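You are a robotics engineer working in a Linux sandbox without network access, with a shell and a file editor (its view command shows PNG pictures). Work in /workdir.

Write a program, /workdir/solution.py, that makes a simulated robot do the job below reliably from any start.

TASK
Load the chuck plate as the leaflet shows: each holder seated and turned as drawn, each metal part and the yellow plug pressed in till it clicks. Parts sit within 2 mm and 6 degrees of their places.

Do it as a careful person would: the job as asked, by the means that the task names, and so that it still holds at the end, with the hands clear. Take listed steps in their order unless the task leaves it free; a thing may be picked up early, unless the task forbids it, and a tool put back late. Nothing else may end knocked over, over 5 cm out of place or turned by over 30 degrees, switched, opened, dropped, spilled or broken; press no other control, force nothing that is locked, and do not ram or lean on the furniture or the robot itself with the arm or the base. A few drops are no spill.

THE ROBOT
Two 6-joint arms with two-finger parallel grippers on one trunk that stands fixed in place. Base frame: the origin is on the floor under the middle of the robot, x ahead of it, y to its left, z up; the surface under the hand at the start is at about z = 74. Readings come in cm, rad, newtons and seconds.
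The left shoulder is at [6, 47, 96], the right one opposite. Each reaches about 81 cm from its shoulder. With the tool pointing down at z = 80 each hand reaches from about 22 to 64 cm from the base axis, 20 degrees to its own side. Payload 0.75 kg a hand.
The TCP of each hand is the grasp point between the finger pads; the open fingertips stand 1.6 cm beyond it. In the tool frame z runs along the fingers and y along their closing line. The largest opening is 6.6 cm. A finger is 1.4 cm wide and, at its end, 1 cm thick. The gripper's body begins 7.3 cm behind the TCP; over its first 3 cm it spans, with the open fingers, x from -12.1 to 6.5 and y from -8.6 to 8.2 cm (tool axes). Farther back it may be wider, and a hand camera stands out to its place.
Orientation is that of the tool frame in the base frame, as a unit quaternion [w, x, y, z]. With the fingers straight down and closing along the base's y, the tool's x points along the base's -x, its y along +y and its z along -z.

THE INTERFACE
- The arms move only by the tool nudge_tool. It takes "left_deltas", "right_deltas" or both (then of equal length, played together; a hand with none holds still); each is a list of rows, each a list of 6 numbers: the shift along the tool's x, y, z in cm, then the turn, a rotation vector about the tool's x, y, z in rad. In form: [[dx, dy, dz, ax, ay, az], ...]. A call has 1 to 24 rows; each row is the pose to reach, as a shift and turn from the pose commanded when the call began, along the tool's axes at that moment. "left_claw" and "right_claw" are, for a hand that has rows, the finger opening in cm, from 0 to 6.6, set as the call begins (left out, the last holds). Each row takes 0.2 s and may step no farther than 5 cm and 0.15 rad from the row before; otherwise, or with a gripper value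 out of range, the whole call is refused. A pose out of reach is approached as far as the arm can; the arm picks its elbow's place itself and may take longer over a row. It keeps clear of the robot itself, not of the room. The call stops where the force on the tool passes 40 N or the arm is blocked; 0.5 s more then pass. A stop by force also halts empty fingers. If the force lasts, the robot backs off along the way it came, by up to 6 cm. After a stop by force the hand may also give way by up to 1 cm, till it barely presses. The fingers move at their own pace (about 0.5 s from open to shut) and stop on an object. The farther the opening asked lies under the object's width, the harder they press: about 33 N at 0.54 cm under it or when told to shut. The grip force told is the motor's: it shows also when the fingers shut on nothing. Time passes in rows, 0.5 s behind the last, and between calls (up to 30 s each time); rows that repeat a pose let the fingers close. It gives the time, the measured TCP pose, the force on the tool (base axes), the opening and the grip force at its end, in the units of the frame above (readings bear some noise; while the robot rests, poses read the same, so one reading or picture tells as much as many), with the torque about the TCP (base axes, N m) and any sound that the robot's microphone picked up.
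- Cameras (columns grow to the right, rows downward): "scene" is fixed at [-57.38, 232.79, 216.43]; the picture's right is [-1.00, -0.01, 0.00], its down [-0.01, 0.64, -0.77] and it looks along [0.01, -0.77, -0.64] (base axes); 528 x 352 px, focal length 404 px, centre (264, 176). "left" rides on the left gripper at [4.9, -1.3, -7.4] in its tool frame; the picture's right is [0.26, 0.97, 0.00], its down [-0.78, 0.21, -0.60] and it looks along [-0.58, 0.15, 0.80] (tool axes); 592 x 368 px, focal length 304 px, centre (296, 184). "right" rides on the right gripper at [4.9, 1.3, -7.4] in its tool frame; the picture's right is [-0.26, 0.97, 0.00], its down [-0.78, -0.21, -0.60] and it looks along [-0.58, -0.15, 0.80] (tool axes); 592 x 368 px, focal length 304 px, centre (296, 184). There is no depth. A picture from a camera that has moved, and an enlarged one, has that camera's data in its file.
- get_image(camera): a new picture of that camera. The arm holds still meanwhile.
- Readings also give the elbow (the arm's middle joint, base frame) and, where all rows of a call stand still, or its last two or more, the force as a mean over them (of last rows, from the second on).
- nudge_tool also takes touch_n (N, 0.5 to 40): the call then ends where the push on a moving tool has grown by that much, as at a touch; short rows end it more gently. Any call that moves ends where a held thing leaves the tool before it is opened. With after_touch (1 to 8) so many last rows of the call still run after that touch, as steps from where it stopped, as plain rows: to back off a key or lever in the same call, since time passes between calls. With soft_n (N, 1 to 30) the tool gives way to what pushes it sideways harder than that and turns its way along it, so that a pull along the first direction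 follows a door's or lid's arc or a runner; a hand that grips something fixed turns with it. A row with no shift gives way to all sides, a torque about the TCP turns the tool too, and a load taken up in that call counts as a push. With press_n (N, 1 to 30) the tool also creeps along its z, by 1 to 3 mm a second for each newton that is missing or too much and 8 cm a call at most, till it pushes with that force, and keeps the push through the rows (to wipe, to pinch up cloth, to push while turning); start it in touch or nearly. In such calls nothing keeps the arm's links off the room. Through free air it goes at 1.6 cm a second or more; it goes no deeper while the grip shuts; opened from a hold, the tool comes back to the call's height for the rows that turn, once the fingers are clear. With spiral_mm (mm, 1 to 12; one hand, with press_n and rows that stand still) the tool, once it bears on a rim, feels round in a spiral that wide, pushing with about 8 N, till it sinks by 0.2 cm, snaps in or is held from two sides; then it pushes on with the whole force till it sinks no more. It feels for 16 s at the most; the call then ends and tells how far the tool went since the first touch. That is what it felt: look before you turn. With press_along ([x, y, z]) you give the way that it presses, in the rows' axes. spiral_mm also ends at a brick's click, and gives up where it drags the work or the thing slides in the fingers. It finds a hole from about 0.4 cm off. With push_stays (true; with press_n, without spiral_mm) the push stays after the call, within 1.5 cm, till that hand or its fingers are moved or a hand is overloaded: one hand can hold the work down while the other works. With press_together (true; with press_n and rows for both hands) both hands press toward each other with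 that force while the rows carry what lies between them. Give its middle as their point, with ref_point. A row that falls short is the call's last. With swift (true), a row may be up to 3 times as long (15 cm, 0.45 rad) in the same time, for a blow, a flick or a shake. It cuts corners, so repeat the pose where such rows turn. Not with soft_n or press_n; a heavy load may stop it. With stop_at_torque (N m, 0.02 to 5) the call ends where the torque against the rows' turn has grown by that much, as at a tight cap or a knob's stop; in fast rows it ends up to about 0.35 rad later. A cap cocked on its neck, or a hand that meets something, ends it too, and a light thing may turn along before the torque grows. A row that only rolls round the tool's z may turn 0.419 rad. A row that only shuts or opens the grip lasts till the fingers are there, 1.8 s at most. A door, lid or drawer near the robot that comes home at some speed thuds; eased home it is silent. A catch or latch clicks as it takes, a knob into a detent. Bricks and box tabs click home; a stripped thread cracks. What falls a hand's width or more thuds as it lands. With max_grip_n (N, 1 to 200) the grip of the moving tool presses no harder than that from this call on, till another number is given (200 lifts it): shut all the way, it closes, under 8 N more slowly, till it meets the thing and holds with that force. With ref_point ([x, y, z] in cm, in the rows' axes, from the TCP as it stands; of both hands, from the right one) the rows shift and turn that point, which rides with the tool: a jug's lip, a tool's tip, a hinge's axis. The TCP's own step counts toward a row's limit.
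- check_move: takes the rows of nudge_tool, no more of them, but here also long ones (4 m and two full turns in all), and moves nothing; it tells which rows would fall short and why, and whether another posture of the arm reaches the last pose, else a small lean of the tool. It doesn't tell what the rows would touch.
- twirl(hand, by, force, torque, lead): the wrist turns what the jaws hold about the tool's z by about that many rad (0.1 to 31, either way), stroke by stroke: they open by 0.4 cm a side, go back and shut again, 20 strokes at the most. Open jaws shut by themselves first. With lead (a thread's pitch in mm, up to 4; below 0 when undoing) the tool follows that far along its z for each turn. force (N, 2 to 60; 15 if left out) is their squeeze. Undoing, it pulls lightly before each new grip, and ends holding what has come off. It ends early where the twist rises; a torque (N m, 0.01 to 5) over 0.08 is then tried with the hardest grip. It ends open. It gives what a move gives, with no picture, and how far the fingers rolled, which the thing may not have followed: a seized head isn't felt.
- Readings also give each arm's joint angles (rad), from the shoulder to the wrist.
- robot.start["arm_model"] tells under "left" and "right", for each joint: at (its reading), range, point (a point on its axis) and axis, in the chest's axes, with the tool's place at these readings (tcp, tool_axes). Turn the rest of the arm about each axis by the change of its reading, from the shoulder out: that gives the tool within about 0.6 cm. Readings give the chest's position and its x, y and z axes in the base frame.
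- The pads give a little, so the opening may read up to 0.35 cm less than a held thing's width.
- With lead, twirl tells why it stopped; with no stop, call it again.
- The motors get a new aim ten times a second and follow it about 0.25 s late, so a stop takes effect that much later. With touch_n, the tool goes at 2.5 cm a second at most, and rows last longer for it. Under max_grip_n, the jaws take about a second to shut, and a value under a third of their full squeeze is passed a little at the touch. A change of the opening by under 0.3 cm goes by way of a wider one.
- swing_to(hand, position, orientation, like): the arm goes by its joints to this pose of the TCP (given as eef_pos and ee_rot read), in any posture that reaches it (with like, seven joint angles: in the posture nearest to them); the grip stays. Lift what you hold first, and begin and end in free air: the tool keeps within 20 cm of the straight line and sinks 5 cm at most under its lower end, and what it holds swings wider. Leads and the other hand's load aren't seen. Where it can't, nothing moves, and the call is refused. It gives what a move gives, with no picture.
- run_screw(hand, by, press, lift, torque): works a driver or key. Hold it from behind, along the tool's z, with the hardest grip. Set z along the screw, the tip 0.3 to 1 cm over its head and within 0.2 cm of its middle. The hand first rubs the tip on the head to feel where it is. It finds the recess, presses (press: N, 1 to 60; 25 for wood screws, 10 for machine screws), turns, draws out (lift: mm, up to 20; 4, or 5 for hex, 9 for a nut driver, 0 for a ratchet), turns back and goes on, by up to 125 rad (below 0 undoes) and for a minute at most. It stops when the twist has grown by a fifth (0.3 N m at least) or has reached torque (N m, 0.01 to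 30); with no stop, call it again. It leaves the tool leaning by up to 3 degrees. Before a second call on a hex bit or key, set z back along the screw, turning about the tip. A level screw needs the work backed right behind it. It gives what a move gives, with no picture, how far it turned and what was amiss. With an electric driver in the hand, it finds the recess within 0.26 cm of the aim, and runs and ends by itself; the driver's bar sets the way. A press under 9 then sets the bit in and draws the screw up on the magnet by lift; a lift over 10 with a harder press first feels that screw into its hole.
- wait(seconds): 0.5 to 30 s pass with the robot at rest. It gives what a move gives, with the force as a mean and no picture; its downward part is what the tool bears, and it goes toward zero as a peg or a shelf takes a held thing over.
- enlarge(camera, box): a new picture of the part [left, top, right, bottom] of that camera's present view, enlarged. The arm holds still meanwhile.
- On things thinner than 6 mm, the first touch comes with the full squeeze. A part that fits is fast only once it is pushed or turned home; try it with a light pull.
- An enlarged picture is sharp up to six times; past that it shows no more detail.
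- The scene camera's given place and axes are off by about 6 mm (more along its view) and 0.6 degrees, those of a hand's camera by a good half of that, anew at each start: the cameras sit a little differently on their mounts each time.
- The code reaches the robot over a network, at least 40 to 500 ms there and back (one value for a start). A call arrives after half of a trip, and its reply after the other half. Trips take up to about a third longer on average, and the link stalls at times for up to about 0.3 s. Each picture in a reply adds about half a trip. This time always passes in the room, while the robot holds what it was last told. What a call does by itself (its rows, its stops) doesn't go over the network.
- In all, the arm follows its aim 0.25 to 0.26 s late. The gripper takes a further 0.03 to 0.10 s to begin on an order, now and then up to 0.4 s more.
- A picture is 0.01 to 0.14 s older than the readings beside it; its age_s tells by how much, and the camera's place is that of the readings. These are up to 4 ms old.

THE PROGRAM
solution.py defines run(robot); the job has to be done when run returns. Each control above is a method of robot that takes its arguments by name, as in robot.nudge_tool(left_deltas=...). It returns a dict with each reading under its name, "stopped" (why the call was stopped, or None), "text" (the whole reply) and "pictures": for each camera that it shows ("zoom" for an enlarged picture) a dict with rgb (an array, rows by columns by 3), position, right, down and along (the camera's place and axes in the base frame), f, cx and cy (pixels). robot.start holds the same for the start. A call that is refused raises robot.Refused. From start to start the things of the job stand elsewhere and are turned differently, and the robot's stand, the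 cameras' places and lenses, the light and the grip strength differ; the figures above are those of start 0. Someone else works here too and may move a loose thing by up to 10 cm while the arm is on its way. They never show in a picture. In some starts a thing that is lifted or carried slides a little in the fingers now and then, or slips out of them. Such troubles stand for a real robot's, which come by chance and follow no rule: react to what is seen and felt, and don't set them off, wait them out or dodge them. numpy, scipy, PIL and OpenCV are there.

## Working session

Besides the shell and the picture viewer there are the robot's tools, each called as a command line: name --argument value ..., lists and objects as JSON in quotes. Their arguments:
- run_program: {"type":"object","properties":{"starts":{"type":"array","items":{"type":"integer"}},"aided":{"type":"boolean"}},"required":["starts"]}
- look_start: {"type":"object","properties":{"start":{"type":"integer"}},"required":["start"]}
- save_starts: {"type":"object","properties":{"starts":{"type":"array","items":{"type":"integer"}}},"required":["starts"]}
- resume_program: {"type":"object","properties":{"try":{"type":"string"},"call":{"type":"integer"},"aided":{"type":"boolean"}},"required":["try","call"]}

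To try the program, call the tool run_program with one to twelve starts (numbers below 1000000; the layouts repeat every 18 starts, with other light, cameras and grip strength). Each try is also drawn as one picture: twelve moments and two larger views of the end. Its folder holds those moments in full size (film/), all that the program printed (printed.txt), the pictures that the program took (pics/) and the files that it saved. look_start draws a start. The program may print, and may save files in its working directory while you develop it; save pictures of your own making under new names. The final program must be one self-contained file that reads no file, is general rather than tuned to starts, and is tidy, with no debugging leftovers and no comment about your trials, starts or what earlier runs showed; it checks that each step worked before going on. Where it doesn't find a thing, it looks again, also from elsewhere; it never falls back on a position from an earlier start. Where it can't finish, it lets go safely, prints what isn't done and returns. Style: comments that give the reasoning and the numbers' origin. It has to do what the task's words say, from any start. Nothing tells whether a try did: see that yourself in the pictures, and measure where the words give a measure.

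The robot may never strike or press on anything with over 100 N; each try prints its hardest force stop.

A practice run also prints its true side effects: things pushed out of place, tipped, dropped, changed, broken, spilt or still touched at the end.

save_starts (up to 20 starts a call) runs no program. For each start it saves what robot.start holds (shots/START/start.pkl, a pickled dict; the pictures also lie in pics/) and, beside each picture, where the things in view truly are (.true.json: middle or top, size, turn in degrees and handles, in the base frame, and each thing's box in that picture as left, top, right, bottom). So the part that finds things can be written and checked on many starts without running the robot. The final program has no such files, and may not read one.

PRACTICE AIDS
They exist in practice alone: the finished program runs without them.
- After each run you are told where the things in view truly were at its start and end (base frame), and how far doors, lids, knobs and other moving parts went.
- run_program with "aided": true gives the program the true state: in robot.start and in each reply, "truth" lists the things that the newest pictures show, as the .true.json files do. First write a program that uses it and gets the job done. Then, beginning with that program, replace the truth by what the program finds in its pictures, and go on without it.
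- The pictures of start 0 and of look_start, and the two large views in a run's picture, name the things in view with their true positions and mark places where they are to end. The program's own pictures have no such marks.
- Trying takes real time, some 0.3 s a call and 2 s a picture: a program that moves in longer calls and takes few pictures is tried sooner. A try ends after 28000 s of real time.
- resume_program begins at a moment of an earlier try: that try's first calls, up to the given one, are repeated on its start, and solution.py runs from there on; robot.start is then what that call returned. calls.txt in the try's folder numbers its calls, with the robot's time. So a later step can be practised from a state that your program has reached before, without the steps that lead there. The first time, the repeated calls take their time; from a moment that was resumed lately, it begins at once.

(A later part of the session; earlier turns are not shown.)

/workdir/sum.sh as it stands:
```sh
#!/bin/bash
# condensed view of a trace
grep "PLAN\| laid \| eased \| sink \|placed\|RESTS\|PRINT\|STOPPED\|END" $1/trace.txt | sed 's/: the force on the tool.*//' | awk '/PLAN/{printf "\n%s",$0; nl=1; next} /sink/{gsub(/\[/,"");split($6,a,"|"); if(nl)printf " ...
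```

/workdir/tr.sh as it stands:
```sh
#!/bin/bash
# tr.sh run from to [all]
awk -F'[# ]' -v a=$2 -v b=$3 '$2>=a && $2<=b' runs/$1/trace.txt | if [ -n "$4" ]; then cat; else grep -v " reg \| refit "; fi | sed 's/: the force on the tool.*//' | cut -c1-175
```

run_program --starts '[72,76,77,79,82,86]'

```text
start 72: the program ran to its end; ended at 1002 s after 445 calls; force stops 0; side effects: none; picture: runs/035_start72/film.png
truly, at the start (base frame, cm): sprung holder middle [40.0, 29.3, 77.5], turned 168.0 degrees; sprung holder middle [57.7, 29.9, 79.0], turned -93.0 degrees; sprung holder middle [63.8, 16.4, 76.5], turned -180.0 degrees; slit block middle [51.3, 1.2, 80.1], turned -91.0 degrees; brass comb middle [61.3, -20.7, 77.3], turned -55.0 degrees; dovetail punch middle [41.0, -19.0, 78.8], turned 114.0 degrees; blanking plug middle [46.7, -3.9, 77.0], turned 134.0 degrees; chuck plate middle [35.7, 5.0, 77.9], turned -90.0 degrees; chuck kit board middle [42.0, 3.0, 76.9], turned -90.0 degrees
truly, at the end (base frame, cm): sprung holder middle [36.5, 9.5, 80.8], turned -90.0 degrees; sprung holder middle [36.5, 18.5, 80.8], turned -180.0 degrees; sprung holder middle [36.5, -8.5, 80.8], turned 180.0 degrees; slit block middle [36.5, 18.5, 88.5], turned 0.0 degrees; brass comb middle [36.5, 9.5, 86.7], turned 89.0 degrees; dovetail punch middle [36.5, -8.5, 87.2], turned 0.0 degrees; blanking plug middle [36.5, 0.5, 80.4], turned -15.0 degrees; blue parts case middle [34.0, -46.0, 74.8], turned -8.0 degrees; brown mailer left inner wall middle [38.1, -57.6, 74.1], turned to 0.0 degrees (shut 90.0, open 0.0); red parts case middle [48.0, -45.5, 74.8], turned 7.0 degrees; brown mailer left wall top middle [38.1, -60.8, 74.1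], turned to 0.0 degrees (shut 90.0, open 0.0); brown mailer left outer wall middle [38.1, -64.0, 74.1], turned to -0.0 degrees (shut 90.0, open 0.0); brown mailer left front ear middle [30.1, -65.0, 74.1], turned to -0.0 degrees (shut 90.0, open 0.0); brown mailer left back ear middle [46.1, -65.0, 74.1], turned to 0.0 degrees (shut 90.0, open 0.0); brown mailer front wall middle [30.0, -76.0, 74.1], turned to -0.0 degrees (shut 90.0, open 0.0); brown mailer left lid wing middle [54.3, -65.9, 74.1], turned to 0.0 degrees (shut 90.0, open 0.0)
truly, parts that move: brown mailer left inner wall turns from 90 (shut) to 0 (open) degrees: 0 at the start, 0 to 0 on the way, 0 at the end; brown mailer left wall top turns from 90 (shut) to 0 (open) degrees: 0 at the start, 0 to 0 on the way, 0 at the end; brown mailer left outer wall turns from 90 (shut) to 0 (open) degrees: -0 at the start, -0 to -0 on the way, -0 at the end; brown mailer left back ear turns from 90 (shut) to 0 (open) degrees: 0 at the start, 0 to 0 on the way, 0 at the end; brown mailer front wall turns from 90 (shut) to 0 (open) degrees: -0 at the start, -0 to -0 on the way, -0 at the end; brown mailer left front ear turns from 90 (shut) to 0 (open) degrees: -0 at the start, -0 to -0 on the way, -0 at the end; brown mailer back wall turns from 90 (shut) to 0 (open) degrees: -0 at the start, -0 to -0 on the way, -0 at the end; brown mailer left lid wing turns from 90 (shut) to 0 (open) degrees: 0 at the start, 0 to 0 on the way, 0 at the end
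things have moved near the holder
the holder has slid in the fingers
the holder slipped out of the fingers
the holder has slid in the fingers
The chuck plate is loaded.

start 76: the program ran to its end; ended at 781 s after 353 calls; force stops 0; side effects: none; picture: runs/035_start76/film.png
truly, at the start (base frame, cm): sprung holder middle [59.5, 17.4, 79.0], turned 55.0 degrees; sprung holder middle [59.2, 28.5, 79.0], turned -79.0 degrees; sprung holder middle [50.7, 9.0, 80.0], turned -151.0 degrees; slit block middle [40.9, -13.2, 80.1], turned -163.0 degrees; brass comb middle [46.5, -3.7, 78.3], turned -23.0 degrees; dovetail punch middle [61.3, 6.5, 77.8], turned -158.0 degrees; blanking plug middle [55.2, -16.1, 77.0], turned 84.0 degrees; chuck plate middle [35.7, 15.0, 77.9], turned -90.0 degrees; chuck kit board middle [42.0, 13.0, 76.9], turned -90.0 degrees; blue parts case middle [34.0, -36.0, 74.8], turned -8.0 degrees; red parts case middle [48.0, -35.5, 74.8], turned 7.0 degrees; brown mailer left inner wall middle [38.1, -47.6, 74.1], turned to 0.0 degrees (shut 90.0, open 0.0)
truly, at the end (base frame, cm): sprung holder middle [36.5, 1.5, 80.8], turned -1.0 degrees; sprung holder middle [36.5, 28.5, 80.8], turned 0.0 degrees; sprung holder middle [36.5, 19.5, 80.8], turned -90.0 degrees; slit block middle [36.5, 28.5, 88.5], turned 0.0 degrees; brass comb middle [36.5, 19.5, 86.7], turned 90.0 degrees; dovetail punch middle [36.5, 1.5, 87.2], turned 179.0 degrees; blanking plug middle [36.5, 10.5, 80.4], turned 99.0 degrees; brown mailer left inner wall middle [38.1, -47.6, 74.1], turned to 0.0 degrees (shut 90.0, open 0.0); brown mailer left wall top middle [38.1, -50.8, 74.1], turned to 0.0 degrees (shut 90.0, open 0.0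); blue parts case middle [34.0, -36.0, 74.8], turned -8.0 degrees; brown mailer left front ear middle [30.1, -55.0, 74.1], turned to -0.0 degrees (shut 90.0, open 0.0); brown mailer left outer wall middle [38.1, -54.0, 74.1], turned to -0.0 degrees (shut 90.0, open 0.0); brown mailer left back ear middle [46.1, -55.0, 74.1], turned to 0.0 degrees (shut 90.0, open 0.0); red parts case middle [48.0, -35.5, 74.8], turned 7.0 degrees; brown mailer front wall middle [30.0, -66.0, 74.1], turned to -0.0 degrees (shut 90.0, open 0.0); brown mailer middle [38.1, -66.0, 74.1], turned -90.0 degrees
truly, parts that move: brown mailer left inner wall turns from 90 (shut) to 0 (open) degrees: 0 at the start, 0 to 0 on the way, 0 at the end; brown mailer left wall top turns from 90 (shut) to 0 (open) degrees: 0 at the start, 0 to 0 on the way, 0 at the end; brown mailer left front ear turns from 90 (shut) to 0 (open) degrees: -0 at the start, -0 to -0 on the way, -0 at the end; brown mailer left outer wall turns from 90 (shut) to 0 (open) degrees: -0 at the start, -0 to -0 on the way, -0 at the end; brown mailer left back ear turns from 90 (shut) to 0 (open) degrees: 0 at the start, 0 to 0 on the way, 0 at the end; brown mailer front wall turns from 90 (shut) to 0 (open) degrees: -0 at the start, -0 to -0 on the way, -0 at the end; brown mailer left lid wing turns from 90 (shut) to 0 (open) degrees: 0 at the start, 0 to 0 on the way, 0 at the end; brown mailer back wall turns from 90 (shut) to 0 (open) degrees: -0 at the start, -0 to -0 on the way, -0 at the end
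The chuck plate is loaded.

start 77: the program ran to its end; ended at 763 s after 333 calls; force stops 0; side effects: none; picture: runs/035_start77/film.png
truly, at the start (base frame, cm): sprung holder middle [47.3, 26.4, 79.0], turned 125.0 degrees; sprung holder middle [44.9, 5.0, 77.9], turned -55.0 degrees; sprung holder middle [59.7, 12.7, 79.0], turned -63.0 degrees; slit block middle [36.6, -44.3, 75.3], turned 0.0 degrees; brass comb middle [54.4, -6.1, 78.3], turned 108.0 degrees; dovetail punch middle [47.8, -33.0, 78.8], turned -53.0 degrees; brown mailer left outer wall middle [38.1, -74.0, 74.1], turned to -0.0 degrees (shut 90.0, open 0.0); brown mailer left back ear middle [46.1, -75.0, 74.1], turned to 0.0 degrees (shut 90.0, open 0.0); brown mailer left wall top middle [38.1, -70.8, 74.1], turned to 0.0 degrees (shut 90.0, open 0.0); brown mailer middle [38.1, -86.0, 74.1], turned -90.0 degrees; brown mailer back wall middle [46.3, -86.0, 74.1], turned to -0.0 degrees (shut 90.0, open 0.0); brown mailer left inner wall middle [38.1, -67.6, 74.1], turned to 0.0 degrees (shut 90.0, open 0.0); brown mailer left front ear middle [30.1, -75.0, 74.1], turned to -0.0 degrees (shut 90.0, open 0.0); brown mailer left lid wing middle [54.3, -75.9, 74.1], turned to 0.0 degrees (shut 90.0, open 0.0); brown mailer front wall middle [30.0, -86.0, 74.1], turned to -0.0 degrees (shut 90.0, open 0.0); brown mailer lid middle [54.2, -86.0, 74.1], turned to -0.0 degrees (shut 90.0, open 0.0)
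truly, at the end (base frame, cm): sprung holder middle [36.4, 8.5, 80.8], turned -180.0 degrees; sprung holder middle [36.5, -18.5, 80.8], turned 180.0 degrees; sprung holder middle [36.5, -0.5, 80.8], turned -90.0 degrees; slit block middle [36.4, 8.5, 88.5], turned 180.0 degrees; brass comb middle [36.5, -0.5, 86.7], turned 90.0 degrees; dovetail punch middle [36.5, -18.5, 87.2], turned 0.0 degrees; blanking plug middle [36.5, -9.5, 80.4], turned -102.0 degrees; blue parts case middle [34.0, -56.0, 74.8], turned -8.0 degrees; red parts case middle [48.0, -55.5, 74.8], turned 7.0 degrees; brown mailer left inner wall middle [38.1, -67.6, 74.1], turned to 0.0 degrees (shut 90.0, open 0.0); brown mailer left wall top middle [38.1, -70.8, 74.1], turned to 0.0 degrees (shut 90.0, open 0.0); brown mailer left outer wall middle [38.1, -74.0, 74.1], turned to -0.0 degrees (shut 90.0, open 0.0); brown mailer left front ear middle [30.1, -75.0, 74.1], turned to -0.0 degrees (shut 90.0, open 0.0)
truly, parts that move: brown mailer left outer wall turns from 90 (shut) to 0 (open) degrees: -0 at the start, -0 to -0 on the way, -0 at the end; brown mailer left back ear turns from 90 (shut) to 0 (open) degrees: 0 at the start, 0 to 0 on the way, 0 at the end; brown mailer left wall top turns from 90 (shut) to 0 (open) degrees: 0 at the start, 0 to 0 on the way, 0 at the end; brown mailer back wall turns from 90 (shut) to 0 (open) degrees: -0 at the start, -0 to -0 on the way, -0 at the end; brown mailer left inner wall turns from 90 (shut) to 0 (open) degrees: 0 at the start, 0 to 0 on the way, 0 at the end; brown mailer left front ear turns from 90 (shut) to 0 (open) degrees: -0 at the start, -0 to -0 on the way, -0 at the end; brown mailer left lid wing turns from 90 (shut) to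 0 (open) degrees: 0 at the start, 0 to 0 on the way, 0 at the end; brown mailer front wall turns from 90 (shut) to 0 (open) degrees: -0 at the start, -0 to -0 on the way, -0 at the end
The chuck plate is loaded.

start 79: the program ran to its end; ended at 858 s after 340 calls; force stops 1, the hardest at 40 N; side effects: none; picture: runs/035_start79/film.png
truly, at the start (base frame, cm): sprung holder middle [49.2, 25.9, 79.0], turned 125.0 degrees; sprung holder middle [60.6, 12.4, 79.0], turned -13.0 degrees; sprung holder middle [59.9, 1.4, 76.8], turned 139.0 degrees; slit block middle [52.6, -19.3, 80.1], turned 32.0 degrees; brass comb middle [43.3, -35.1, 78.3], turned -38.0 degrees; dovetail punch middle [45.3, -3.7, 78.8], turned 162.0 degrees; blanking plug middle [30.2, -36.2, 77.0], turned 143.0 degrees; chuck plate middle [35.7, -5.0, 77.9], turned -90.0 degrees; chuck kit board middle [42.0, -7.0, 76.9], turned -90.0 degrees; blue parts case middle [34.0, -56.0, 74.8], turned -8.0 degrees; red parts case middle [48.0, -55.5, 74.8], turned 7.0 degrees
truly, at the end (base frame, cm): sprung holder middle [36.5, 8.5, 80.8], turned 180.0 degrees; sprung holder middle [36.5, -0.6, 80.8], turned -90.0 degrees; sprung holder middle [36.5, -18.5, 80.8], turned 0.0 degrees; slit block middle [36.5, 8.5, 88.5], turned 0.0 degrees; brass comb middle [36.5, -0.6, 86.7], turned 90.0 degrees; dovetail punch middle [36.5, -18.5, 87.2], turned 1.0 degrees; blanking plug middle [36.5, -9.5, 80.4], turned 54.0 degrees; blue parts case middle [34.0, -56.0, 74.8], turned -8.0 degrees; red parts case middle [48.0, -55.5, 74.8], turned 7.0 degrees; brown mailer left inner wall middle [38.1, -67.6, 74.1], turned to 0.0 degrees (shut 90.0, open 0.0); brown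 mailer left wall top middle [38.1, -70.8, 74.1], turned to 0.0 degrees (shut 90.0, open 0.0); brown mailer left outer wall middle [38.1, -74.0, 74.1], turned to -0.0 degrees (shut 90.0, open 0.0); brown mailer left front ear middle [30.1, -75.0, 74.1], turned to -0.0 degrees (shut 90.0, open 0.0)
truly, parts that move: brown mailer left inner wall turns from 90 (shut) to 0 (open) degrees: 0 at the start, 0 to 0 on the way, 0 at the end; brown mailer left wall top turns from 90 (shut) to 0 (open) degrees: 0 at the start, 0 to 0 on the way, 0 at the end; brown mailer left outer wall turns from 90 (shut) to 0 (open) degrees: -0 at the start, -0 to -0 on the way, -0 at the end; brown mailer left front ear turns from 90 (shut) to 0 (open) degrees: -0 at the start, -0 to -0 on the way, -0 at the end; brown mailer left back ear turns from 90 (shut) to 0 (open) degrees: 0 at the start, 0 to 0 on the way, 0 at the end
the holder has slid in the fingers
the right arm: stopped in row 7 (right hand): the force on the tool passed its limit at 40 N (the readings are from after the stop); the commanded pose is now the measured one
the dovetail punch has slid in the fingers
The chuck plate is loaded.

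start 82: the program ran to its end; ended at 811 s after 345 calls; force stops 0; side effects: none; picture: runs/035_start82/film.png
truly, at the start (base frame, cm): sprung holder middle [58.4, 22.3, 79.0], turned 65.0 degrees; sprung holder middle [49.5, 3.9, 79.0], turned -180.0 degrees; sprung holder middle [65.2, -29.1, 79.0], turned -132.0 degrees; slit block middle [52.0, -34.7, 80.1], turned -124.0 degrees; brass comb middle [67.1, -21.5, 75.3], turned -174.0 degrees; dovetail punch middle [32.5, -40.9, 78.8], turned -58.0 degrees; blanking plug middle [38.4, -31.9, 77.0], turned 109.0 degrees; chuck plate middle [40.7, -10.0, 77.9], turned -90.0 degrees; chuck kit board middle [47.0, -12.0, 76.9], turned -90.0 degrees
truly, at the end (base frame, cm): sprung holder middle [41.5, 3.5, 80.8], turned 0.0 degrees; sprung holder middle [41.5, -5.5, 80.8], turned -90.0 degrees; sprung holder middle [41.5, -23.5, 80.8], turned 180.0 degrees; slit block middle [41.5, 3.5, 88.5], turned -180.0 degrees; brass comb middle [41.5, -5.5, 86.7], turned -90.0 degrees; dovetail punch middle [41.5, -23.5, 87.2], turned 0.0 degrees; blanking plug middle [41.5, -14.5, 80.4], turned -73.0 degrees; blue parts case middle [39.0, -61.0, 74.8], turned -8.0 degrees; red parts case middle [53.0, -60.5, 74.8], turned 7.0 degrees; brown mailer left inner wall middle [43.1, -72.6, 74.1], turned to 0.0 degrees (shut 90.0, open 0.0)
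truly, parts that move: brown mailer left inner wall turns from 90 (shut) to 0 (open) degrees: 0 at the start, 0 to 0 on the way, 0 at the end; brown mailer left wall top turns from 90 (shut) to 0 (open) degrees: 0 at the start, 0 to 0 on the way, 0 at the end; brown mailer left outer wall turns from 90 (shut) to 0 (open) degrees: -0 at the start, -0 to -0 on the way, -0 at the end; brown mailer left front ear turns from 90 (shut) to 0 (open) degrees: -0 at the start, -0 to -0 on the way, -0 at the end; brown mailer left back ear turns from 90 (shut) to 0 (open) degrees: 0 at the start, 0 to 0 on the way, 0 at the end; brown mailer left lid wing turns from 90 (shut) to 0 (open) degrees: 0 at the start, 0 to 0 on the way, 0 at the end; brown mailer back wall turns from 90 (shut) to 0 (open) degrees: -0 at the start, -0 to -0 on the way, -0 at the end
the holder slipped out of the fingers
The chuck plate is loaded.

start 86: the program ran to its end; ended at 890 s after 399 calls; force stops 0; side effects: none; picture: runs/035_start86/film.png
truly, at the start (base frame, cm): sprung holder middle [57.9, 24.4, 79.0], turned 81.0 degrees; sprung holder middle [63.0, 7.4, 76.8], turned 96.0 degrees; sprung holder middle [51.4, -9.8, 80.0], turned -75.0 degrees; slit block middle [50.3, -32.9, 80.1], turned -97.0 degrees; brass comb middle [62.1, -12.0, 75.3], turned 26.0 degrees; dovetail punch middle [51.3, -25.5, 78.8], turned -152.0 degrees; brown mailer left front ear middle [30.1, -75.0, 74.1], turned to -0.0 degrees (shut 90.0, open 0.0); brown mailer left outer wall middle [38.1, -74.0, 74.1], turned to -0.0 degrees (shut 90.0, open 0.0); brown mailer left wall top middle [38.1, -70.8, 74.1], turned to 0.0 degrees (shut 90.0, open 0.0); brown mailer left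 inner wall middle [38.1, -67.6, 74.1], turned to 0.0 degrees (shut 90.0, open 0.0); brown mailer front wall middle [30.0, -86.0, 74.1], turned to -0.0 degrees (shut 90.0, open 0.0); brown mailer middle [38.1, -86.0, 74.1], turned -90.0 degrees; brown mailer left back ear middle [46.1, -75.0, 74.1], turned to 0.0 degrees (shut 90.0, open 0.0); blue parts case middle [34.0, -56.0, 74.8], turned -8.0 degrees; brown mailer back wall middle [46.3, -86.0, 74.1], turned to -0.0 degrees (shut 90.0, open 0.0); brown mailer right front ear middle [30.1, -97.0, 74.1], turned to -0.0 degrees (shut 90.0, open 0.0)
truly, at the end (base frame, cm): sprung holder middle [36.5, 8.5, 80.8], turned 0.0 degrees; sprung holder middle [36.5, -0.5, 80.8], turned 90.0 degrees; sprung holder middle [36.5, -18.5, 80.8], turned 0.0 degrees; slit block middle [36.5, 8.5, 88.5], turned 0.0 degrees; brass comb middle [36.5, -0.5, 86.7], turned 91.0 degrees; dovetail punch middle [36.5, -18.5, 87.2], turned 180.0 degrees; blanking plug middle [36.5, -9.5, 80.4], turned -111.0 degrees; blue parts case middle [34.0, -56.0, 74.8], turned -8.0 degrees; red parts case middle [48.0, -55.5, 74.8], turned 7.0 degrees; brown mailer left inner wall middle [38.1, -67.6, 74.1], turned to 0.0 degrees (shut 90.0, open 0.0); brown mailer left wall top middle [38.1, -70.8, 74.1], turned to 0.0 degrees (shut 90.0, open 0.0); brown mailer left outer wall middle [38.1, -74.0, 74.1], turned to -0.0 degrees (shut 90.0, open 0.0); brown mailer left front ear middle [30.1, -75.0, 74.1], turned to -0.0 degrees (shut 90.0, open 0.0)
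truly, parts that move: brown mailer left front ear turns from 90 (shut) to 0 (open) degrees: -0 at the start, -0 to -0 on the way, -0 at the end; brown mailer left outer wall turns from 90 (shut) to 0 (open) degrees: -0 at the start, -0 to -0 on the way, -0 at the end; brown mailer left wall top turns from 90 (shut) to 0 (open) degrees: 0 at the start, 0 to 0 on the way, 0 at the end; brown mailer left inner wall turns from 90 (shut) to 0 (open) degrees: 0 at the start, 0 to 0 on the way, 0 at the end; brown mailer front wall turns from 90 (shut) to 0 (open) degrees: -0 at the start, -0 to -0 on the way, -0 at the end; brown mailer left back ear turns from 90 (shut) to 0 (open) degrees: 0 at the start, 0 to 0 on the way, 0 at the end; brown mailer back wall turns from 90 (shut) to 0 (open) degrees: -0 at the start, -0 to -0 on the way, -0 at the end; brown mailer right front ear turns from 90 (shut) to 0 (open) degrees: -0 at the start, -0 to -0 on the way, -0 at the end
The chuck plate is loaded.
```

```bash
cd /workdir; for s in 72 82 86 79; do echo == $s; ./sum.sh runs/035_start$s | grep -v "RESTS\|placed True\|placed False" ; done
```

```text
== 72

#38 PLAN lder 4.2 [l5.0 0>0 b0.87>0.65 e1.09>1.79@1,14]
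    0:4.46 0:3.91 0:3.47 0:2.96 0:2.50 0:2.01 0:1.52 0:1.03 0:0.55 0:0.03 0:0.02 4:0.01 8:0.01 
#72 PLAN lder 16.8 [l5.5 DRAG[-2.  -1.8  2.2] 0>0 b0.46>0.55 e2.06>1.77@7,21L; l5.6 60>30 b0.62>0.86 e2.08>0.90@1,4]
#88 PLAN lder 8.7 [l5.6 59>30 b0.61>0.86 e2.10>0.90@1,4]
   #92 PRINT things have moved near the holder
#92 PLAN lder 17.0 [l5.5 DRAG[-1.9 -0.2  2.2] 1>1 b0.57>0.55 e1.72>1.80@8,21L; l5.6 59>30 b0.59>0.86 e2.23>0.90@1,4]
#105 PLAN lder 10.1 [l5.6 59>30 b0.60>0.86 e2.22>0.90@1,4]
    0:4.42 0:4.02 0:3.59 0:3.11 0:2.62 0:2.18 0:1.67 0:1.22 0:0.85 0:0.46 0:0.14 0:0.14 4:0.01 8:0.01 
#145 PLAN lder 30.2 [l1.6 DRAG[ 0.   0.  -2.9] 17>17 b0.79>0.67 e0.81>1.47@26,29L; l5.6 12>12 b0.92>0.91 e1.01>0.90@24,29L; l5.6 39>50 b0.89>0.67 e1.03>1.99@16,22U; l5.0 30>30 b0.73>0.93 e1.70>1.09@1,-14]
#159 PLAN lder 23.5 [l5.6 12>10 b0.93>0.64 e0.99>1.96@6,25L; l5.6 30>60 b0.78>0.67 e1.31>2.04@16,22U; l5.0 30>30 b0.73>0.93 e1.70>1.09@1,-14]
   #179 laid [ 6.    4.99  3.94  2.88  1.84  0.76  0.05  0.   -0.01]
#183 PLAN lder 13.6 [l5.6 30>60 b0.78>0.67 e1.32>2.04@16,22U; l5.0 30>30 b0.73>0.93 e1.70>1.09@1,-14]
   #196 PRINT the holder has slid in the fingers
#196 PLAN lder 12.9 [l5.6 HELD[0. 0. 3.] 60>66 b0.64>0.72 e2.03>1.79@16,22U; l5.0 30>30 b0.70>0.93 e1.84>1.09@1,-14]
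    0:4.61 0:4.03 0:3.46 0:3.02 0:2.56 0:2.02 0:1.49 0:0.98 0:0.50 0:0.01 0:0.05 4:0.01 8:0.01 
#220 PLAN lder 5.6 [l5.0 30>30 b0.70>0.93 e1.83>1.09@1,-14]
   #230 PRINT the holder slipped out of the fingers
#245 PLAN lder 5.7 [l5.0 30>30 b0.70>0.93 e1.83>1.09@1,-14]
   #258 PRINT the holder has slid in the fingers
#258 PLAN lder 5.3 [l5.0 HELD[0.  0.1 3.3] 31>34 b0.92>0.91 e1.01>1.17@1,-14]
    0:4.57 0:4.15 0:3.68 0:3.29 0:2.77 0:2.24 0:1.67 0:1.17 0:0.65 0:0.23 0:0.06 0:0.05 4:0.04 8:0.03 
#281 PLAN comb 16.3 [r2.5 21>20 b1.06>0.89 e1.16>1.35@9,-29U; r4.9 40>40 b0.76>1.06 e1.99>1.20@1,4]
    0:0.06 0:0.05 4:0.04 8:0.04 
#306 PLAN comb 8.0 [r4.9 40>40 b0.76>1.06 e1.99>1.19@1,4]
    0:2.76 0:2.13 0:1.62 0:1.05 0:0.60 0:0.16 0:0.17 4:0.05 
#336 PLAN lock 7.4 [l4.9 40>40 b0.95>0.54 e1.03>2.13@1,14]
    0:2.40 0:1.93 0:1.51 0:1.06 0:0.66 0:0.17 0:0.13 4:0.08 8:0.03 
#368 PLAN unch 4.2 [r4.9 1>0 b0.81>0.87 e1.67>1.37@1,-14]
    0:2.62 0:2.14 0:1.65 0:1.19 0:0.74 0:0.27 0:0.07 0:0.06 4:0.06 8:-0.02 
#400 PLAN plug 9.0 [r2.2 3>0 b0.80>0.76 e0.58>0.90@1,-4]
    0:1.33 0:0.90 0:0.37 0:0.03 0:0.01 4:-0.05 8:-0.07 12:-0.14 
   #445 PRINT The chuck plate is loaded.
   #445 END cpu 255

== 82

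#37 PLAN lder 5.0 [l5.0 10>10 b0.91>0.88 e1.02>1.09@1,14]
    0:4.57 0:4.05 0:3.37 0:2.88 0:2.51 0:2.13 0:1.63 0:1.06 0:0.71 0:0.11 0:0.10 4:-0.02 8:-0.03 
#72 PLAN lder 6.3 [r5.6 20>20 b0.94>0.61 e0.96>2.00@1,-14]
   #81 PRINT the holder slipped out of the fingers
#94 PLAN lder 6.1 [r5.6 20>20 b0.93>0.61 e0.99>2.00@1,-14]
    0:4.47 0:3.92 0:3.44 0:2.98 0:2.41 0:1.85 0:1.33 0:0.78 0:0.29 0:0.02 0:0.02 4:0.01 8:0.00 
#125 PLAN lder 13.7 [l5.6 24>20 b0.94>0.97 e0.90>0.70@1,4]
    0:4.50 0:3.68 0:2.98 0:2.42 0:1.55 0:1.10 0:0.52 0:0.07 0:0.08 4:0.07 8:0.07 
#161 PLAN comb 42.3 [r4.9 DRAG[-0.7  0.  -1.7] 23>23 b0.80>0.72 e0.76>1.30@27,-36L; r4.9 21>20 b1.08>1.04 e1.08>0.99@12,-8L; r4.9 30>60 b1.04>0.88 e0.97>1.78@1,4]
#178 PLAN comb 29.4 [r4.9 21>20 b1.09>1.04 e1.08>0.99@12,-8L; r4.9 30>60 b1.04>0.88 e0.97>1.78@1,4]
   #200 laid [ 6.    4.81  3.57  2.55  1.62  0.55 -0.02 -0.04 -0.03]
#204 PLAN comb 13.8 [r4.9 31>60 b1.05>0.88 e0.91>1.78@1,4]
    0:2.37 0:1.98 0:1.36 0:0.74 0:0.29 0:0.06 0:0.05 4:0.04 8:-0.05 
#235 PLAN lock 5.5 [r2.5 20>20 b0.82>0.94 e1.22>0.83@1,14]
    0:2.50 0:2.49 3:2.22 0:1.29 0:0.30 0:0.16 4:0.17 8:0.06 
#265 PLAN unch 4.3 [r4.9 0>0 b0.48>0.75 e2.40>1.70@1,-14]
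    0:2.58 0:2.19 0:1.77 0:1.32 0:0.96 0:0.35 0:0.05 0:0.05 4:0.04 8:0.04 12:-0.05 
#296 PLAN plug 9.6 [r2.2 1>0 b0.47>0.64 e2.06>1.47@1,-4]
    0:1.93 0:1.55 0:1.18 0:0.74 0:0.37 0:0.11 0:-0.02 4:0.13 8:-0.04 8:-0.03 12:-0.04 16:-0.12 
   #345 PRINT The chuck plate is loaded.
   #345 END cpu 226

== 86

#38 PLAN lder 4.3 [l5.0 10>10 b0.87>0.74 e1.19>1.58@1,14]
    0:4.50 0:3.84 0:3.22 0:2.72 0:2.20 0:1.71 0:1.21 0:0.67 0:0.21 0:0.02 0:0.02 4:0.02 8:0.02 
#72 PLAN lder 4.4 [r5.0 10>10 b0.90>0.61 e1.04>1.92@1,-14]
    0:4.49 0:3.98 0:3.48 0:2.97 0:2.45 0:1.92 0:1.39 0:0.89 0:0.47 0:0.07 0:0.06 4:0.08 8:0.08 
#106 PLAN lder 37.5 [l1.6 DRAG[ 0.   0.  -2.9] 25>25 b0.81>0.69 e0.71>1.42@27,30L; l5.0 30>30 b0.93>0.63 e1.16>2.09@3,25L; l5.0 30>60 b0.82>0.75 e1.14>1.83@16,22U; l5.0 10>10 b0.84>0.88 e1.29>1.08@1,4]
#121 PLAN lder 25.3 [l5.0 21>20 b0.96>0.65 e0.95>1.97@3,25L; l5.0 30>60 b0.82>0.75 e1.14>1.83@16,22U; l5.0 10>10 b0.84>0.88 e1.29>1.08@1,4]
   #145 laid [ 6.    5.02  4.02  3.05  1.95  0.82  0.04 -0.01 -0.01]
#149 PLAN lder 12.6 [l5.0 30>60 b0.82>0.75 e1.14>1.83@16,22U; l5.0 10>10 b0.84>0.88 e1.28>1.08@1,4]
    0:4.51 0:3.89 0:3.43 0:3.06 0:2.59 0:2.19 0:1.70 0:1.28 0:0.90 0:0.51 0:-0.00 0:0.04 4:-0.00 8:-0.01 
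#186 PLAN lder 4.4 [l5.0 10>10 b0.84>0.88 e1.28>1.08@1,4]
    0:4.11 0:3.58 0:2.75 0:2.29 0:1.73 0:1.15 0:0.72 0:0.12 0:0.12 4:0.01 8:-0.00 
#217 PLAN comb 41.8 [r4.9 MK[-0.3  0.  -0.8] 33>32 b1.11>1.04 e1.11>1.01@15,-8L; r4.9 30>60 b1.03>0.87 e1.02>1.84@1,4]
#229 PLAN comb 36.0 [r4.9 HELD[-0.4 -0.  -0.9] 29>32 b1.13>1.03 e0.85>0.97@15,-11L; r4.9 0>0 b1.01>1.04 e1.14>1.00@15,-8L; r4.9 30>60 b1.03>0.87 e1.02>1.84@1,4]
   #242 laid [6.   4.91 3.37 2.17 1.09 0.15 0.05 0.05]
#246 PLAN comb 24.8 [r4.9 1>0 b1.01>1.04 e1.13>0.99@15,-8L; r4.9 30>60 b1.04>0.87 e1.01>1.84@1,4]
   #264 laid [ 6.    4.89  3.85  2.82  1.76  0.76 -0.19 -0.23 -0.24]
#268 PLAN comb 15.2 [r4.9 30>60 b1.04>0.87 e1.00>1.84@1,4]
    0:2.45 0:2.16 0:1.79 0:1.55 0:1.22 0:0.96 0:0.66 0:0.24 0:0.19 4:0.15 8:0.00 
#301 PLAN lock 6.2 [r2.5 30>30 b0.64>0.92 e2.03>1.05@1,14]
    0:2.86 0:2.33 0:1.90 0:1.38 0:1.01 0:0.97 3:0.68 3:0.10 3:-0.06 
#334 PLAN unch 4.2 [r4.9 1>0 b0.91>0.72 e1.42>1.76@1,-14]
    0:2.40 0:1.83 0:1.32 0:0.79 0:0.27 0:0.06 0:0.08 4:0.06 8:0.04 12:-0.02 
#364 PLAN plug 6.7 [r2.2 0>0 b0.74>0.63 e1.07>1.49@1,-4]
    0:1.85 0:1.31 0:0.70 0:0.14 0:0.06 4:0.04 8:0.02 12:-0.06 
   #399 PRINT The chuck plate is loaded.
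   #399 END cpu 197

== 79

#41 PLAN lder 4.1 [l5.0 0>0 b0.77>0.77 e1.48>1.43@1,14]
    0:4.70 0:4.05 0:3.44 0:2.82 0:2.24 0:1.73 0:1.17 0:0.67 0:0.13 0:0.00 4:0.03 8:-0.00 
#76 PLAN lder 7.4 [l5.6 30>30 b0.94>0.81 e1.09>1.52@1,4]
   #93 PRINT the holder has slid in the fingers
#93 PLAN lder 8.7 [l5.6 HELD[-0.   0.   2.7] 31>40 b0.79>0.79 e1.47>1.62@1,4]
    0:4.68 0:4.38 0:4.41 3:4.41 3:4.42 3:4.41 3:4.42 
    0:4.43 3:4.44 3:4.44 3:4.24 0:3.52 0:2.97 0:2.56 0:1.99 0:1.47 0:0.94 0:0.44 0:0.18 0:0.18 4:0.18 8:0.16 
#128 PLAN lder 23.7 [l5.5 DRAG[1.9 2.  2.2] 30>30 b0.81>0.68 e0.77>1.46@26,27L; l5.0 41>50 b0.92>1.02 e1.06>0.82@1,-14]
#144 PLAN lder 12.6 [l5.0 41>50 b0.92>1.02 e1.04>0.82@1,-14]
    0:4.47 0:3.74 0:3.15 0:2.69 0:2.23 0:1.53 0:0.93 0:0.61 0:0.22 0:0.23 4:0.18 8:0.16 
#179 PLAN unch 14.3 [r4.9 10>10 b1.07>0.78 e0.81>1.58@1,-14]
   #190 PRINT the right arm: stopped in row 7 (right hand)
   #200 PRINT the dovetail punch has slid in the fingers
    0:0.00 0:-0.07 4:-0.08 8:-0.07 
#213 PLAN lock 6.1 [r2.5 30>30 b0.90>0.94 e0.96>0.96@1,14]
    0:2.49 0:2.19 0:2.19 3:1.50 0:0.85 0:0.31 0:-0.05 0:-0.02 4:-0.02 8:-0.10 
#243 PLAN comb 5.6 [r4.9 21>20 b0.70>0.97 e2.04>1.29@1,4]
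    0:2.48 0:2.28 0:2.21 3:1.80 0:1.07 0:1.04 3:0.57 3:0.09 3:0.09 7:0.06 11:-0.02 
#276 PLAN unch 4.2 [r2.5 1>0 b0.89>0.75 e1.47>1.70@1,-14]
    0:2.43 0:1.85 0:1.29 0:0.75 0:0.25 0:0.13 4:0.02 
#303 PLAN plug 6.6 [r2.2 1>0 b0.35>0.65 e2.39>1.42@1,-4]
    0:1.76 0:1.16 0:0.64 0:0.09 0:0.06 4:-0.06 8:-0.08 12:-0.09 16:-0.16 
   #340 PRINT The chuck plate is loaded.
   #340 END cpu 184
```

```bash
cd /workdir; ./tr.sh 035_start79 179 213; echo; ./tr.sh 035_start79 88 118 a | grep -v "  mv"
```

```text
#179 RESTS [  0.8  -13.45   5.88] [ 0. -0.  1.]
#179 CHECKPOINT cpu 144
#179 PLAN unch 14.3 [r4.9 10>10 b1.07>0.78 e0.81>1.58@1,-14]
#179 route left 6.12 1 1 burden [0.76 0.22]
#180    mv l 15 t501 q [0.25 1.46 1.13] off [-0.04 0.01 0.11|-0.2 0.1 -0.2] F [15. -0.  1.] b0.53 w 6.60 
#181    mv l 15 t505 q [-0.35  1.85  1.61] off [0.01 0.05 0.09|-0.1 -0.1 -0.2] F [ 8. -1.  3.] b0.22 w 6.60 
#181 route right 6.64 1 1 burden [0.22 0.76]
#182    mv r 18 t510 q [0.29 1.32 1.51] off [-0.05 0.00 -0.10|-0.2 0.1 -0.1] F [-11.  -0.  -3.] b0.54 w 6.59 
#183    mv r 18 t514 q [0.91 0.79 1.39] off [0.02 0.21 0.17|0.3 -0.5 0.1] F [-12.   0.   1.] b0.76 w 6.59 
#185    mv r 9 t517 q [0.99 0.78 1.36] off [0.03 -0.06 0.10|-0.1 0.1 -0.1] F [-15.   0.   2.] b0.77 w 6.59 
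#187    mv r 7 t520 q [1.03 0.78 1.31] off [0.10 -0.05 0.05|0.1 -0.1 0.1] F [4. 0. 3.] b0.77 w 6.59 
#187 tool err [0.13 0.02 -0.02|0.2 0.1 -0.1]
#188    mv r 1 t522 q [1.03 0.78 1.31] off [0.08 -0.04 -0.08|-0.1 -0.1 -0.0] F [-14.  -0.   2.] b0.77 w 4.87 [0. 0. 0.]
#189    mv r 13 t525 q [1.04 0.69 1.43] off [-0.09 -0.20 -0.60|-0.6 0.3 0.2] F [  0.  -1. -12.] b1.07 w 4.87 
#190   TEXT stopped in row 7 (right hand)
#190    mv r 13 t528 q [1.04 0.66 1.47] off [-0.13 -0.11 -2.26|0.1 0.4 0.3] F [ 5.  0. -3.] b1.07 w 4.87 
#190 PRINT the right arm: stopped in row 7 (right hand)
#190 TROUBLE the right arm: stopped in row 7 (right hand)
#190 route right 37.06 4 88 burden [1.08 0.77]
#191    mv r 16 t533 q [1.05 0.57 2.09] off [-0.06 0.03 -0.14|-0.2 0.1 -0.4] F [ -9.  -1. -10.] b0.99 w 4.87 
#192    mv r 4 t534 q [1.02 0.67 2.07] off [0.03 -0.00 0.56|0.9 -0.6 0.0] F [24.  1. -8.] b0.98 w 4.87 
#193    mv r 15 t538 q [0.92 0.73 2.04] off [0.04 -0.07 0.04|-0.4 -0.0 0.1] F [31.  0. -8.] b0.96 w 4.86 
#194    mv r 15 t542 q [0.81 0.78 2.01] off [0.04 0.05 -0.03|0.1 -0.0 -0.2] F [27.  0. -5.] b0.94 w 4.86 
#195    mv r 15 t546 q [0.69 0.85 1.97] off [0.06 -0.02 0.01|-0.2 -0.0 -0.1] F [16.  1. -7.] b0.90 w 4.86 
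#196    mv r 19 t550 q [0.62 1.13 1.64] off [0.11 -0.12 0.02|-0.0 0.3 0.2] F [22. -0. -6.] b0.89 w 4.86 
#197    mv r 19 t555 q [0.56 1.37 1.35] off [0.04 -0.00 -0.14|-0.0 0.3 0.5] F [19.  0. -8.] b0.86 w 4.86 
#198    mv r 19 t560 q [0.5  1.58 1.1 ] off [0.07 0.08 -0.06|0.1 0.2 -0.0] F [ 16.  -1. -11.] b0.81 w 4.86 
#199    mv r 19 t564 q [0.45 1.78 0.85] off [0.09 0.12 -0.17|0.3 -0.1 0.1] F [ 15.   0. -11.] b0.77 w 4.86 
#200 PRINT the dovetail punch has slid in the fingers
#200 route right 1.58 1 1 burden [0.77 0.85]
#201    mv r 7 t568 q [0.53 1.62 0.86] off [-0.02 0.05 -0.17|-0.1 0.1 0.2] F [-13.   0.  -5.] b0.84 w 4.86 
#203    mv r 5 t570 q [0.57 1.64 0.81] off [0.02 0.08 -0.06|0.0 -0.1 0.2] F [ 2. -1. -1.] b0.85 w 4.86 
#204 hover err [0.04 0.08 -0.06|0.0 -0.2 0.2] True
#205    mv r 5 t574 q [0.58 1.64 0.79] off [-0.02 -0.01 -0.14|0.1 -0.1 -0.3] F [-2.  1. -2.] b0.85 w 4.86 [0. 0. 0.]
#205 sink 0 [-0.01 -0.01 0.00|0.1 -0.1 -0.3] [0. 0. 0.]
#206    mv r 2 t575 q [0.58 1.64 0.8 ] off [0.00 0.02 -0.07|-0.1 0.0 0.2] F [-12.  -0.  -1.] b0.85 w 4.86 [0. 0. 0.]
#206 sink 0 [0.00 0.01 -0.07|-0.1 0.0 0.2] [0. 0. 0.]
#207    mv r 2 t576 q [0.58 1.64 0.8 ] off [-0.01 0.01 -0.08|0.1 0.0 -0.0] F [ 15.  -1. -11.] b0.85 w 4.86 [-0. -0. -4.]
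#207 sink 4 [-0.01 0.01 -0.08|0.1 0.0 0.0] [0. 0. 0.]
#208    mv r 2 t577 q [0.58 1.64 0.8 ] off [-0.05 0.02 -0.07|-0.0 0.1 0.2] F [ 4. -0. -8.] b0.85 w 4.86 [-0. -0. -8.]
#208 sink 8 [-0.05 0.01 -0.07|-0.0 0.1 0.2] [0. 0. 0.]
#209 placed False [-0.04 0.02 -0.06|-0.0 -0.1 0.4]
#210    mv r 2 t581 q [0.58 1.64 0.8 ] off [-0.03 -0.02 0.00|0.0 0.0 -0.0] F [ 0. -0. -0.] b0.60 w 4.86 [0. 0. 0.]
#211    mv r 1 t582 q [0.58 1.64 0.8 ] off [-0.01 0.04 0.02|0.1 0.1 -0.0] F [-9. -0.  1.] b0.61 w 6.57 [0. 0. 0.]
#212    mv r 13 t586 q [0.45 1.64 0.93] off [-0.01 0.07 0.02|0.1 0.2 -0.1] F [ 1. -0. -7.] b0.58 w 6.57 
#213 RESTS [ 15.18 -26.     3.79] [ 0.01 -0.    1.  ]
#213 PLAN lock 6.1 [r2.5 30>30 b0.90>0.94 e0.96>0.96@1,14]
#213 route right 4.88 2 3 burden [0.58 0.74]

#93 refit holder 0 0.54 51.54 [0.11 0.21 -0.06|3.7 -0.7 -0.2]
#93 refit holder 4 0.79 43.88 [0.04 0.45 -0.61|8.8 -1.0 0.9]
#93 refit holder 25 0.80 43.91 [0.03 0.45 -0.62|8.8 -0.8 0.9]
#93 reg left 0 0.86 79.70 [-0.11 -0.07 -0.10|0.1 -0.1 -0.1]
#93 PRINT the holder has slid in the fingers
#93 PLAN lder 8.7 [l5.6 HELD[-0.   0.   2.7] 31>40 b0.79>0.79 e1.47>1.62@1,4]
#93 route left 1.46 1 1 burden [0.79 0.77]
#95 refit holder 0 0.79 44.12 [0.01 -0.06 -0.02|-0.8 -0.2 -0.0]
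#95 reg left 0 0.91 93.95 [-0.06 -0.07 -0.07|0.1 -0.0 0.0]
#97 refit holder 0 0.79 44.35 [0.00 0.00 0.01|-0.0 -0.0 0.0]
#97 reg left 0 0.92 84.49 [0.01 -0.04 -0.05|0.0 -0.1 -0.0]
#97 hover err [-0.11 -0.05 0.03|-0.3 -0.1 -0.0] True
#98 sink 0 [-0.12 0.00 4.68|0.2 0.0 -0.3] [0. 0. 0.]
#99 sink 0 [0.01 0.05 4.38|-0.1 0.3 -0.1] [ 0.07 -0.    0.  ]
#100 sink 0 [0.06 -0.02 4.41|-0.3 0.2 0.3] [ 0.06 -0.03  0.  ]
#101 sink 3 [0.19 -0.00 4.41|-0.1 -0.1 -0.2] [ 0.03 -0.02  0.  ]
#102 sink 3 [0.14 0.10 4.42|0.0 -0.0 -0.2] [-0.08 -0.02  0.  ]
#104 sink 3 [0.10 0.11 4.41|0.1 0.2 -0.3] [-0.17 -0.08  0.  ]
#106 sink 3 [0.08 0.02 4.42|-0.3 0.0 -0.3] [-0.23 -0.15  0.  ]
#107 refit holder 0 0.78 44.14 [-0.01 -0.05 0.00|-0.5 0.3 -0.1]
#107 reg left 0 0.93 83.52 [0.00 -0.00 0.02|0.0 -0.0 -0.0]
#107 placed False [0.08 -0.03 4.44|-0.8 0.3 -0.4]
#108 sink 0 [0.07 -0.06 4.43|-0.5 0.5 0.5] [0. 0. 0.]
#109 sink 3 [0.07 0.08 4.44|0.0 -0.1 -0.1] [-0.04  0.03  0.  ]
#110 sink 3 [0.08 0.09 4.44|-0.0 0.0 -0.2] [-0.08 -0.01  0.  ]
#112 sink 3 [0.01 0.17 4.24|0.2 0.3 -0.2] [-0.13 -0.07  0.  ]
#113 sink 0 [0.03 0.18 3.52|0.3 0.3 -0.1] [-0.14 -0.17  0.  ]
#114 sink 0 [0.10 0.12 2.97|-0.2 0.1 -0.2] [-0.16 -0.28  0.  ]
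#115 sink 0 [0.22 0.05 2.56|-0.6 0.5 0.4] [-0.22 -0.35  0.  ]
#116 sink 0 [0.07 0.02 1.99|-0.4 0.5 -0.1] [-0.35 -0.38  0.  ]
#117 sink 0 [0.07 0.03 1.47|-0.5 0.2 -0.3] [-0.4  -0.39  0.  ]
#118 sink 0 [0.07 0.03 0.94|-0.7 0.6 -0.0] [-0.4 -0.4  0. ]
```

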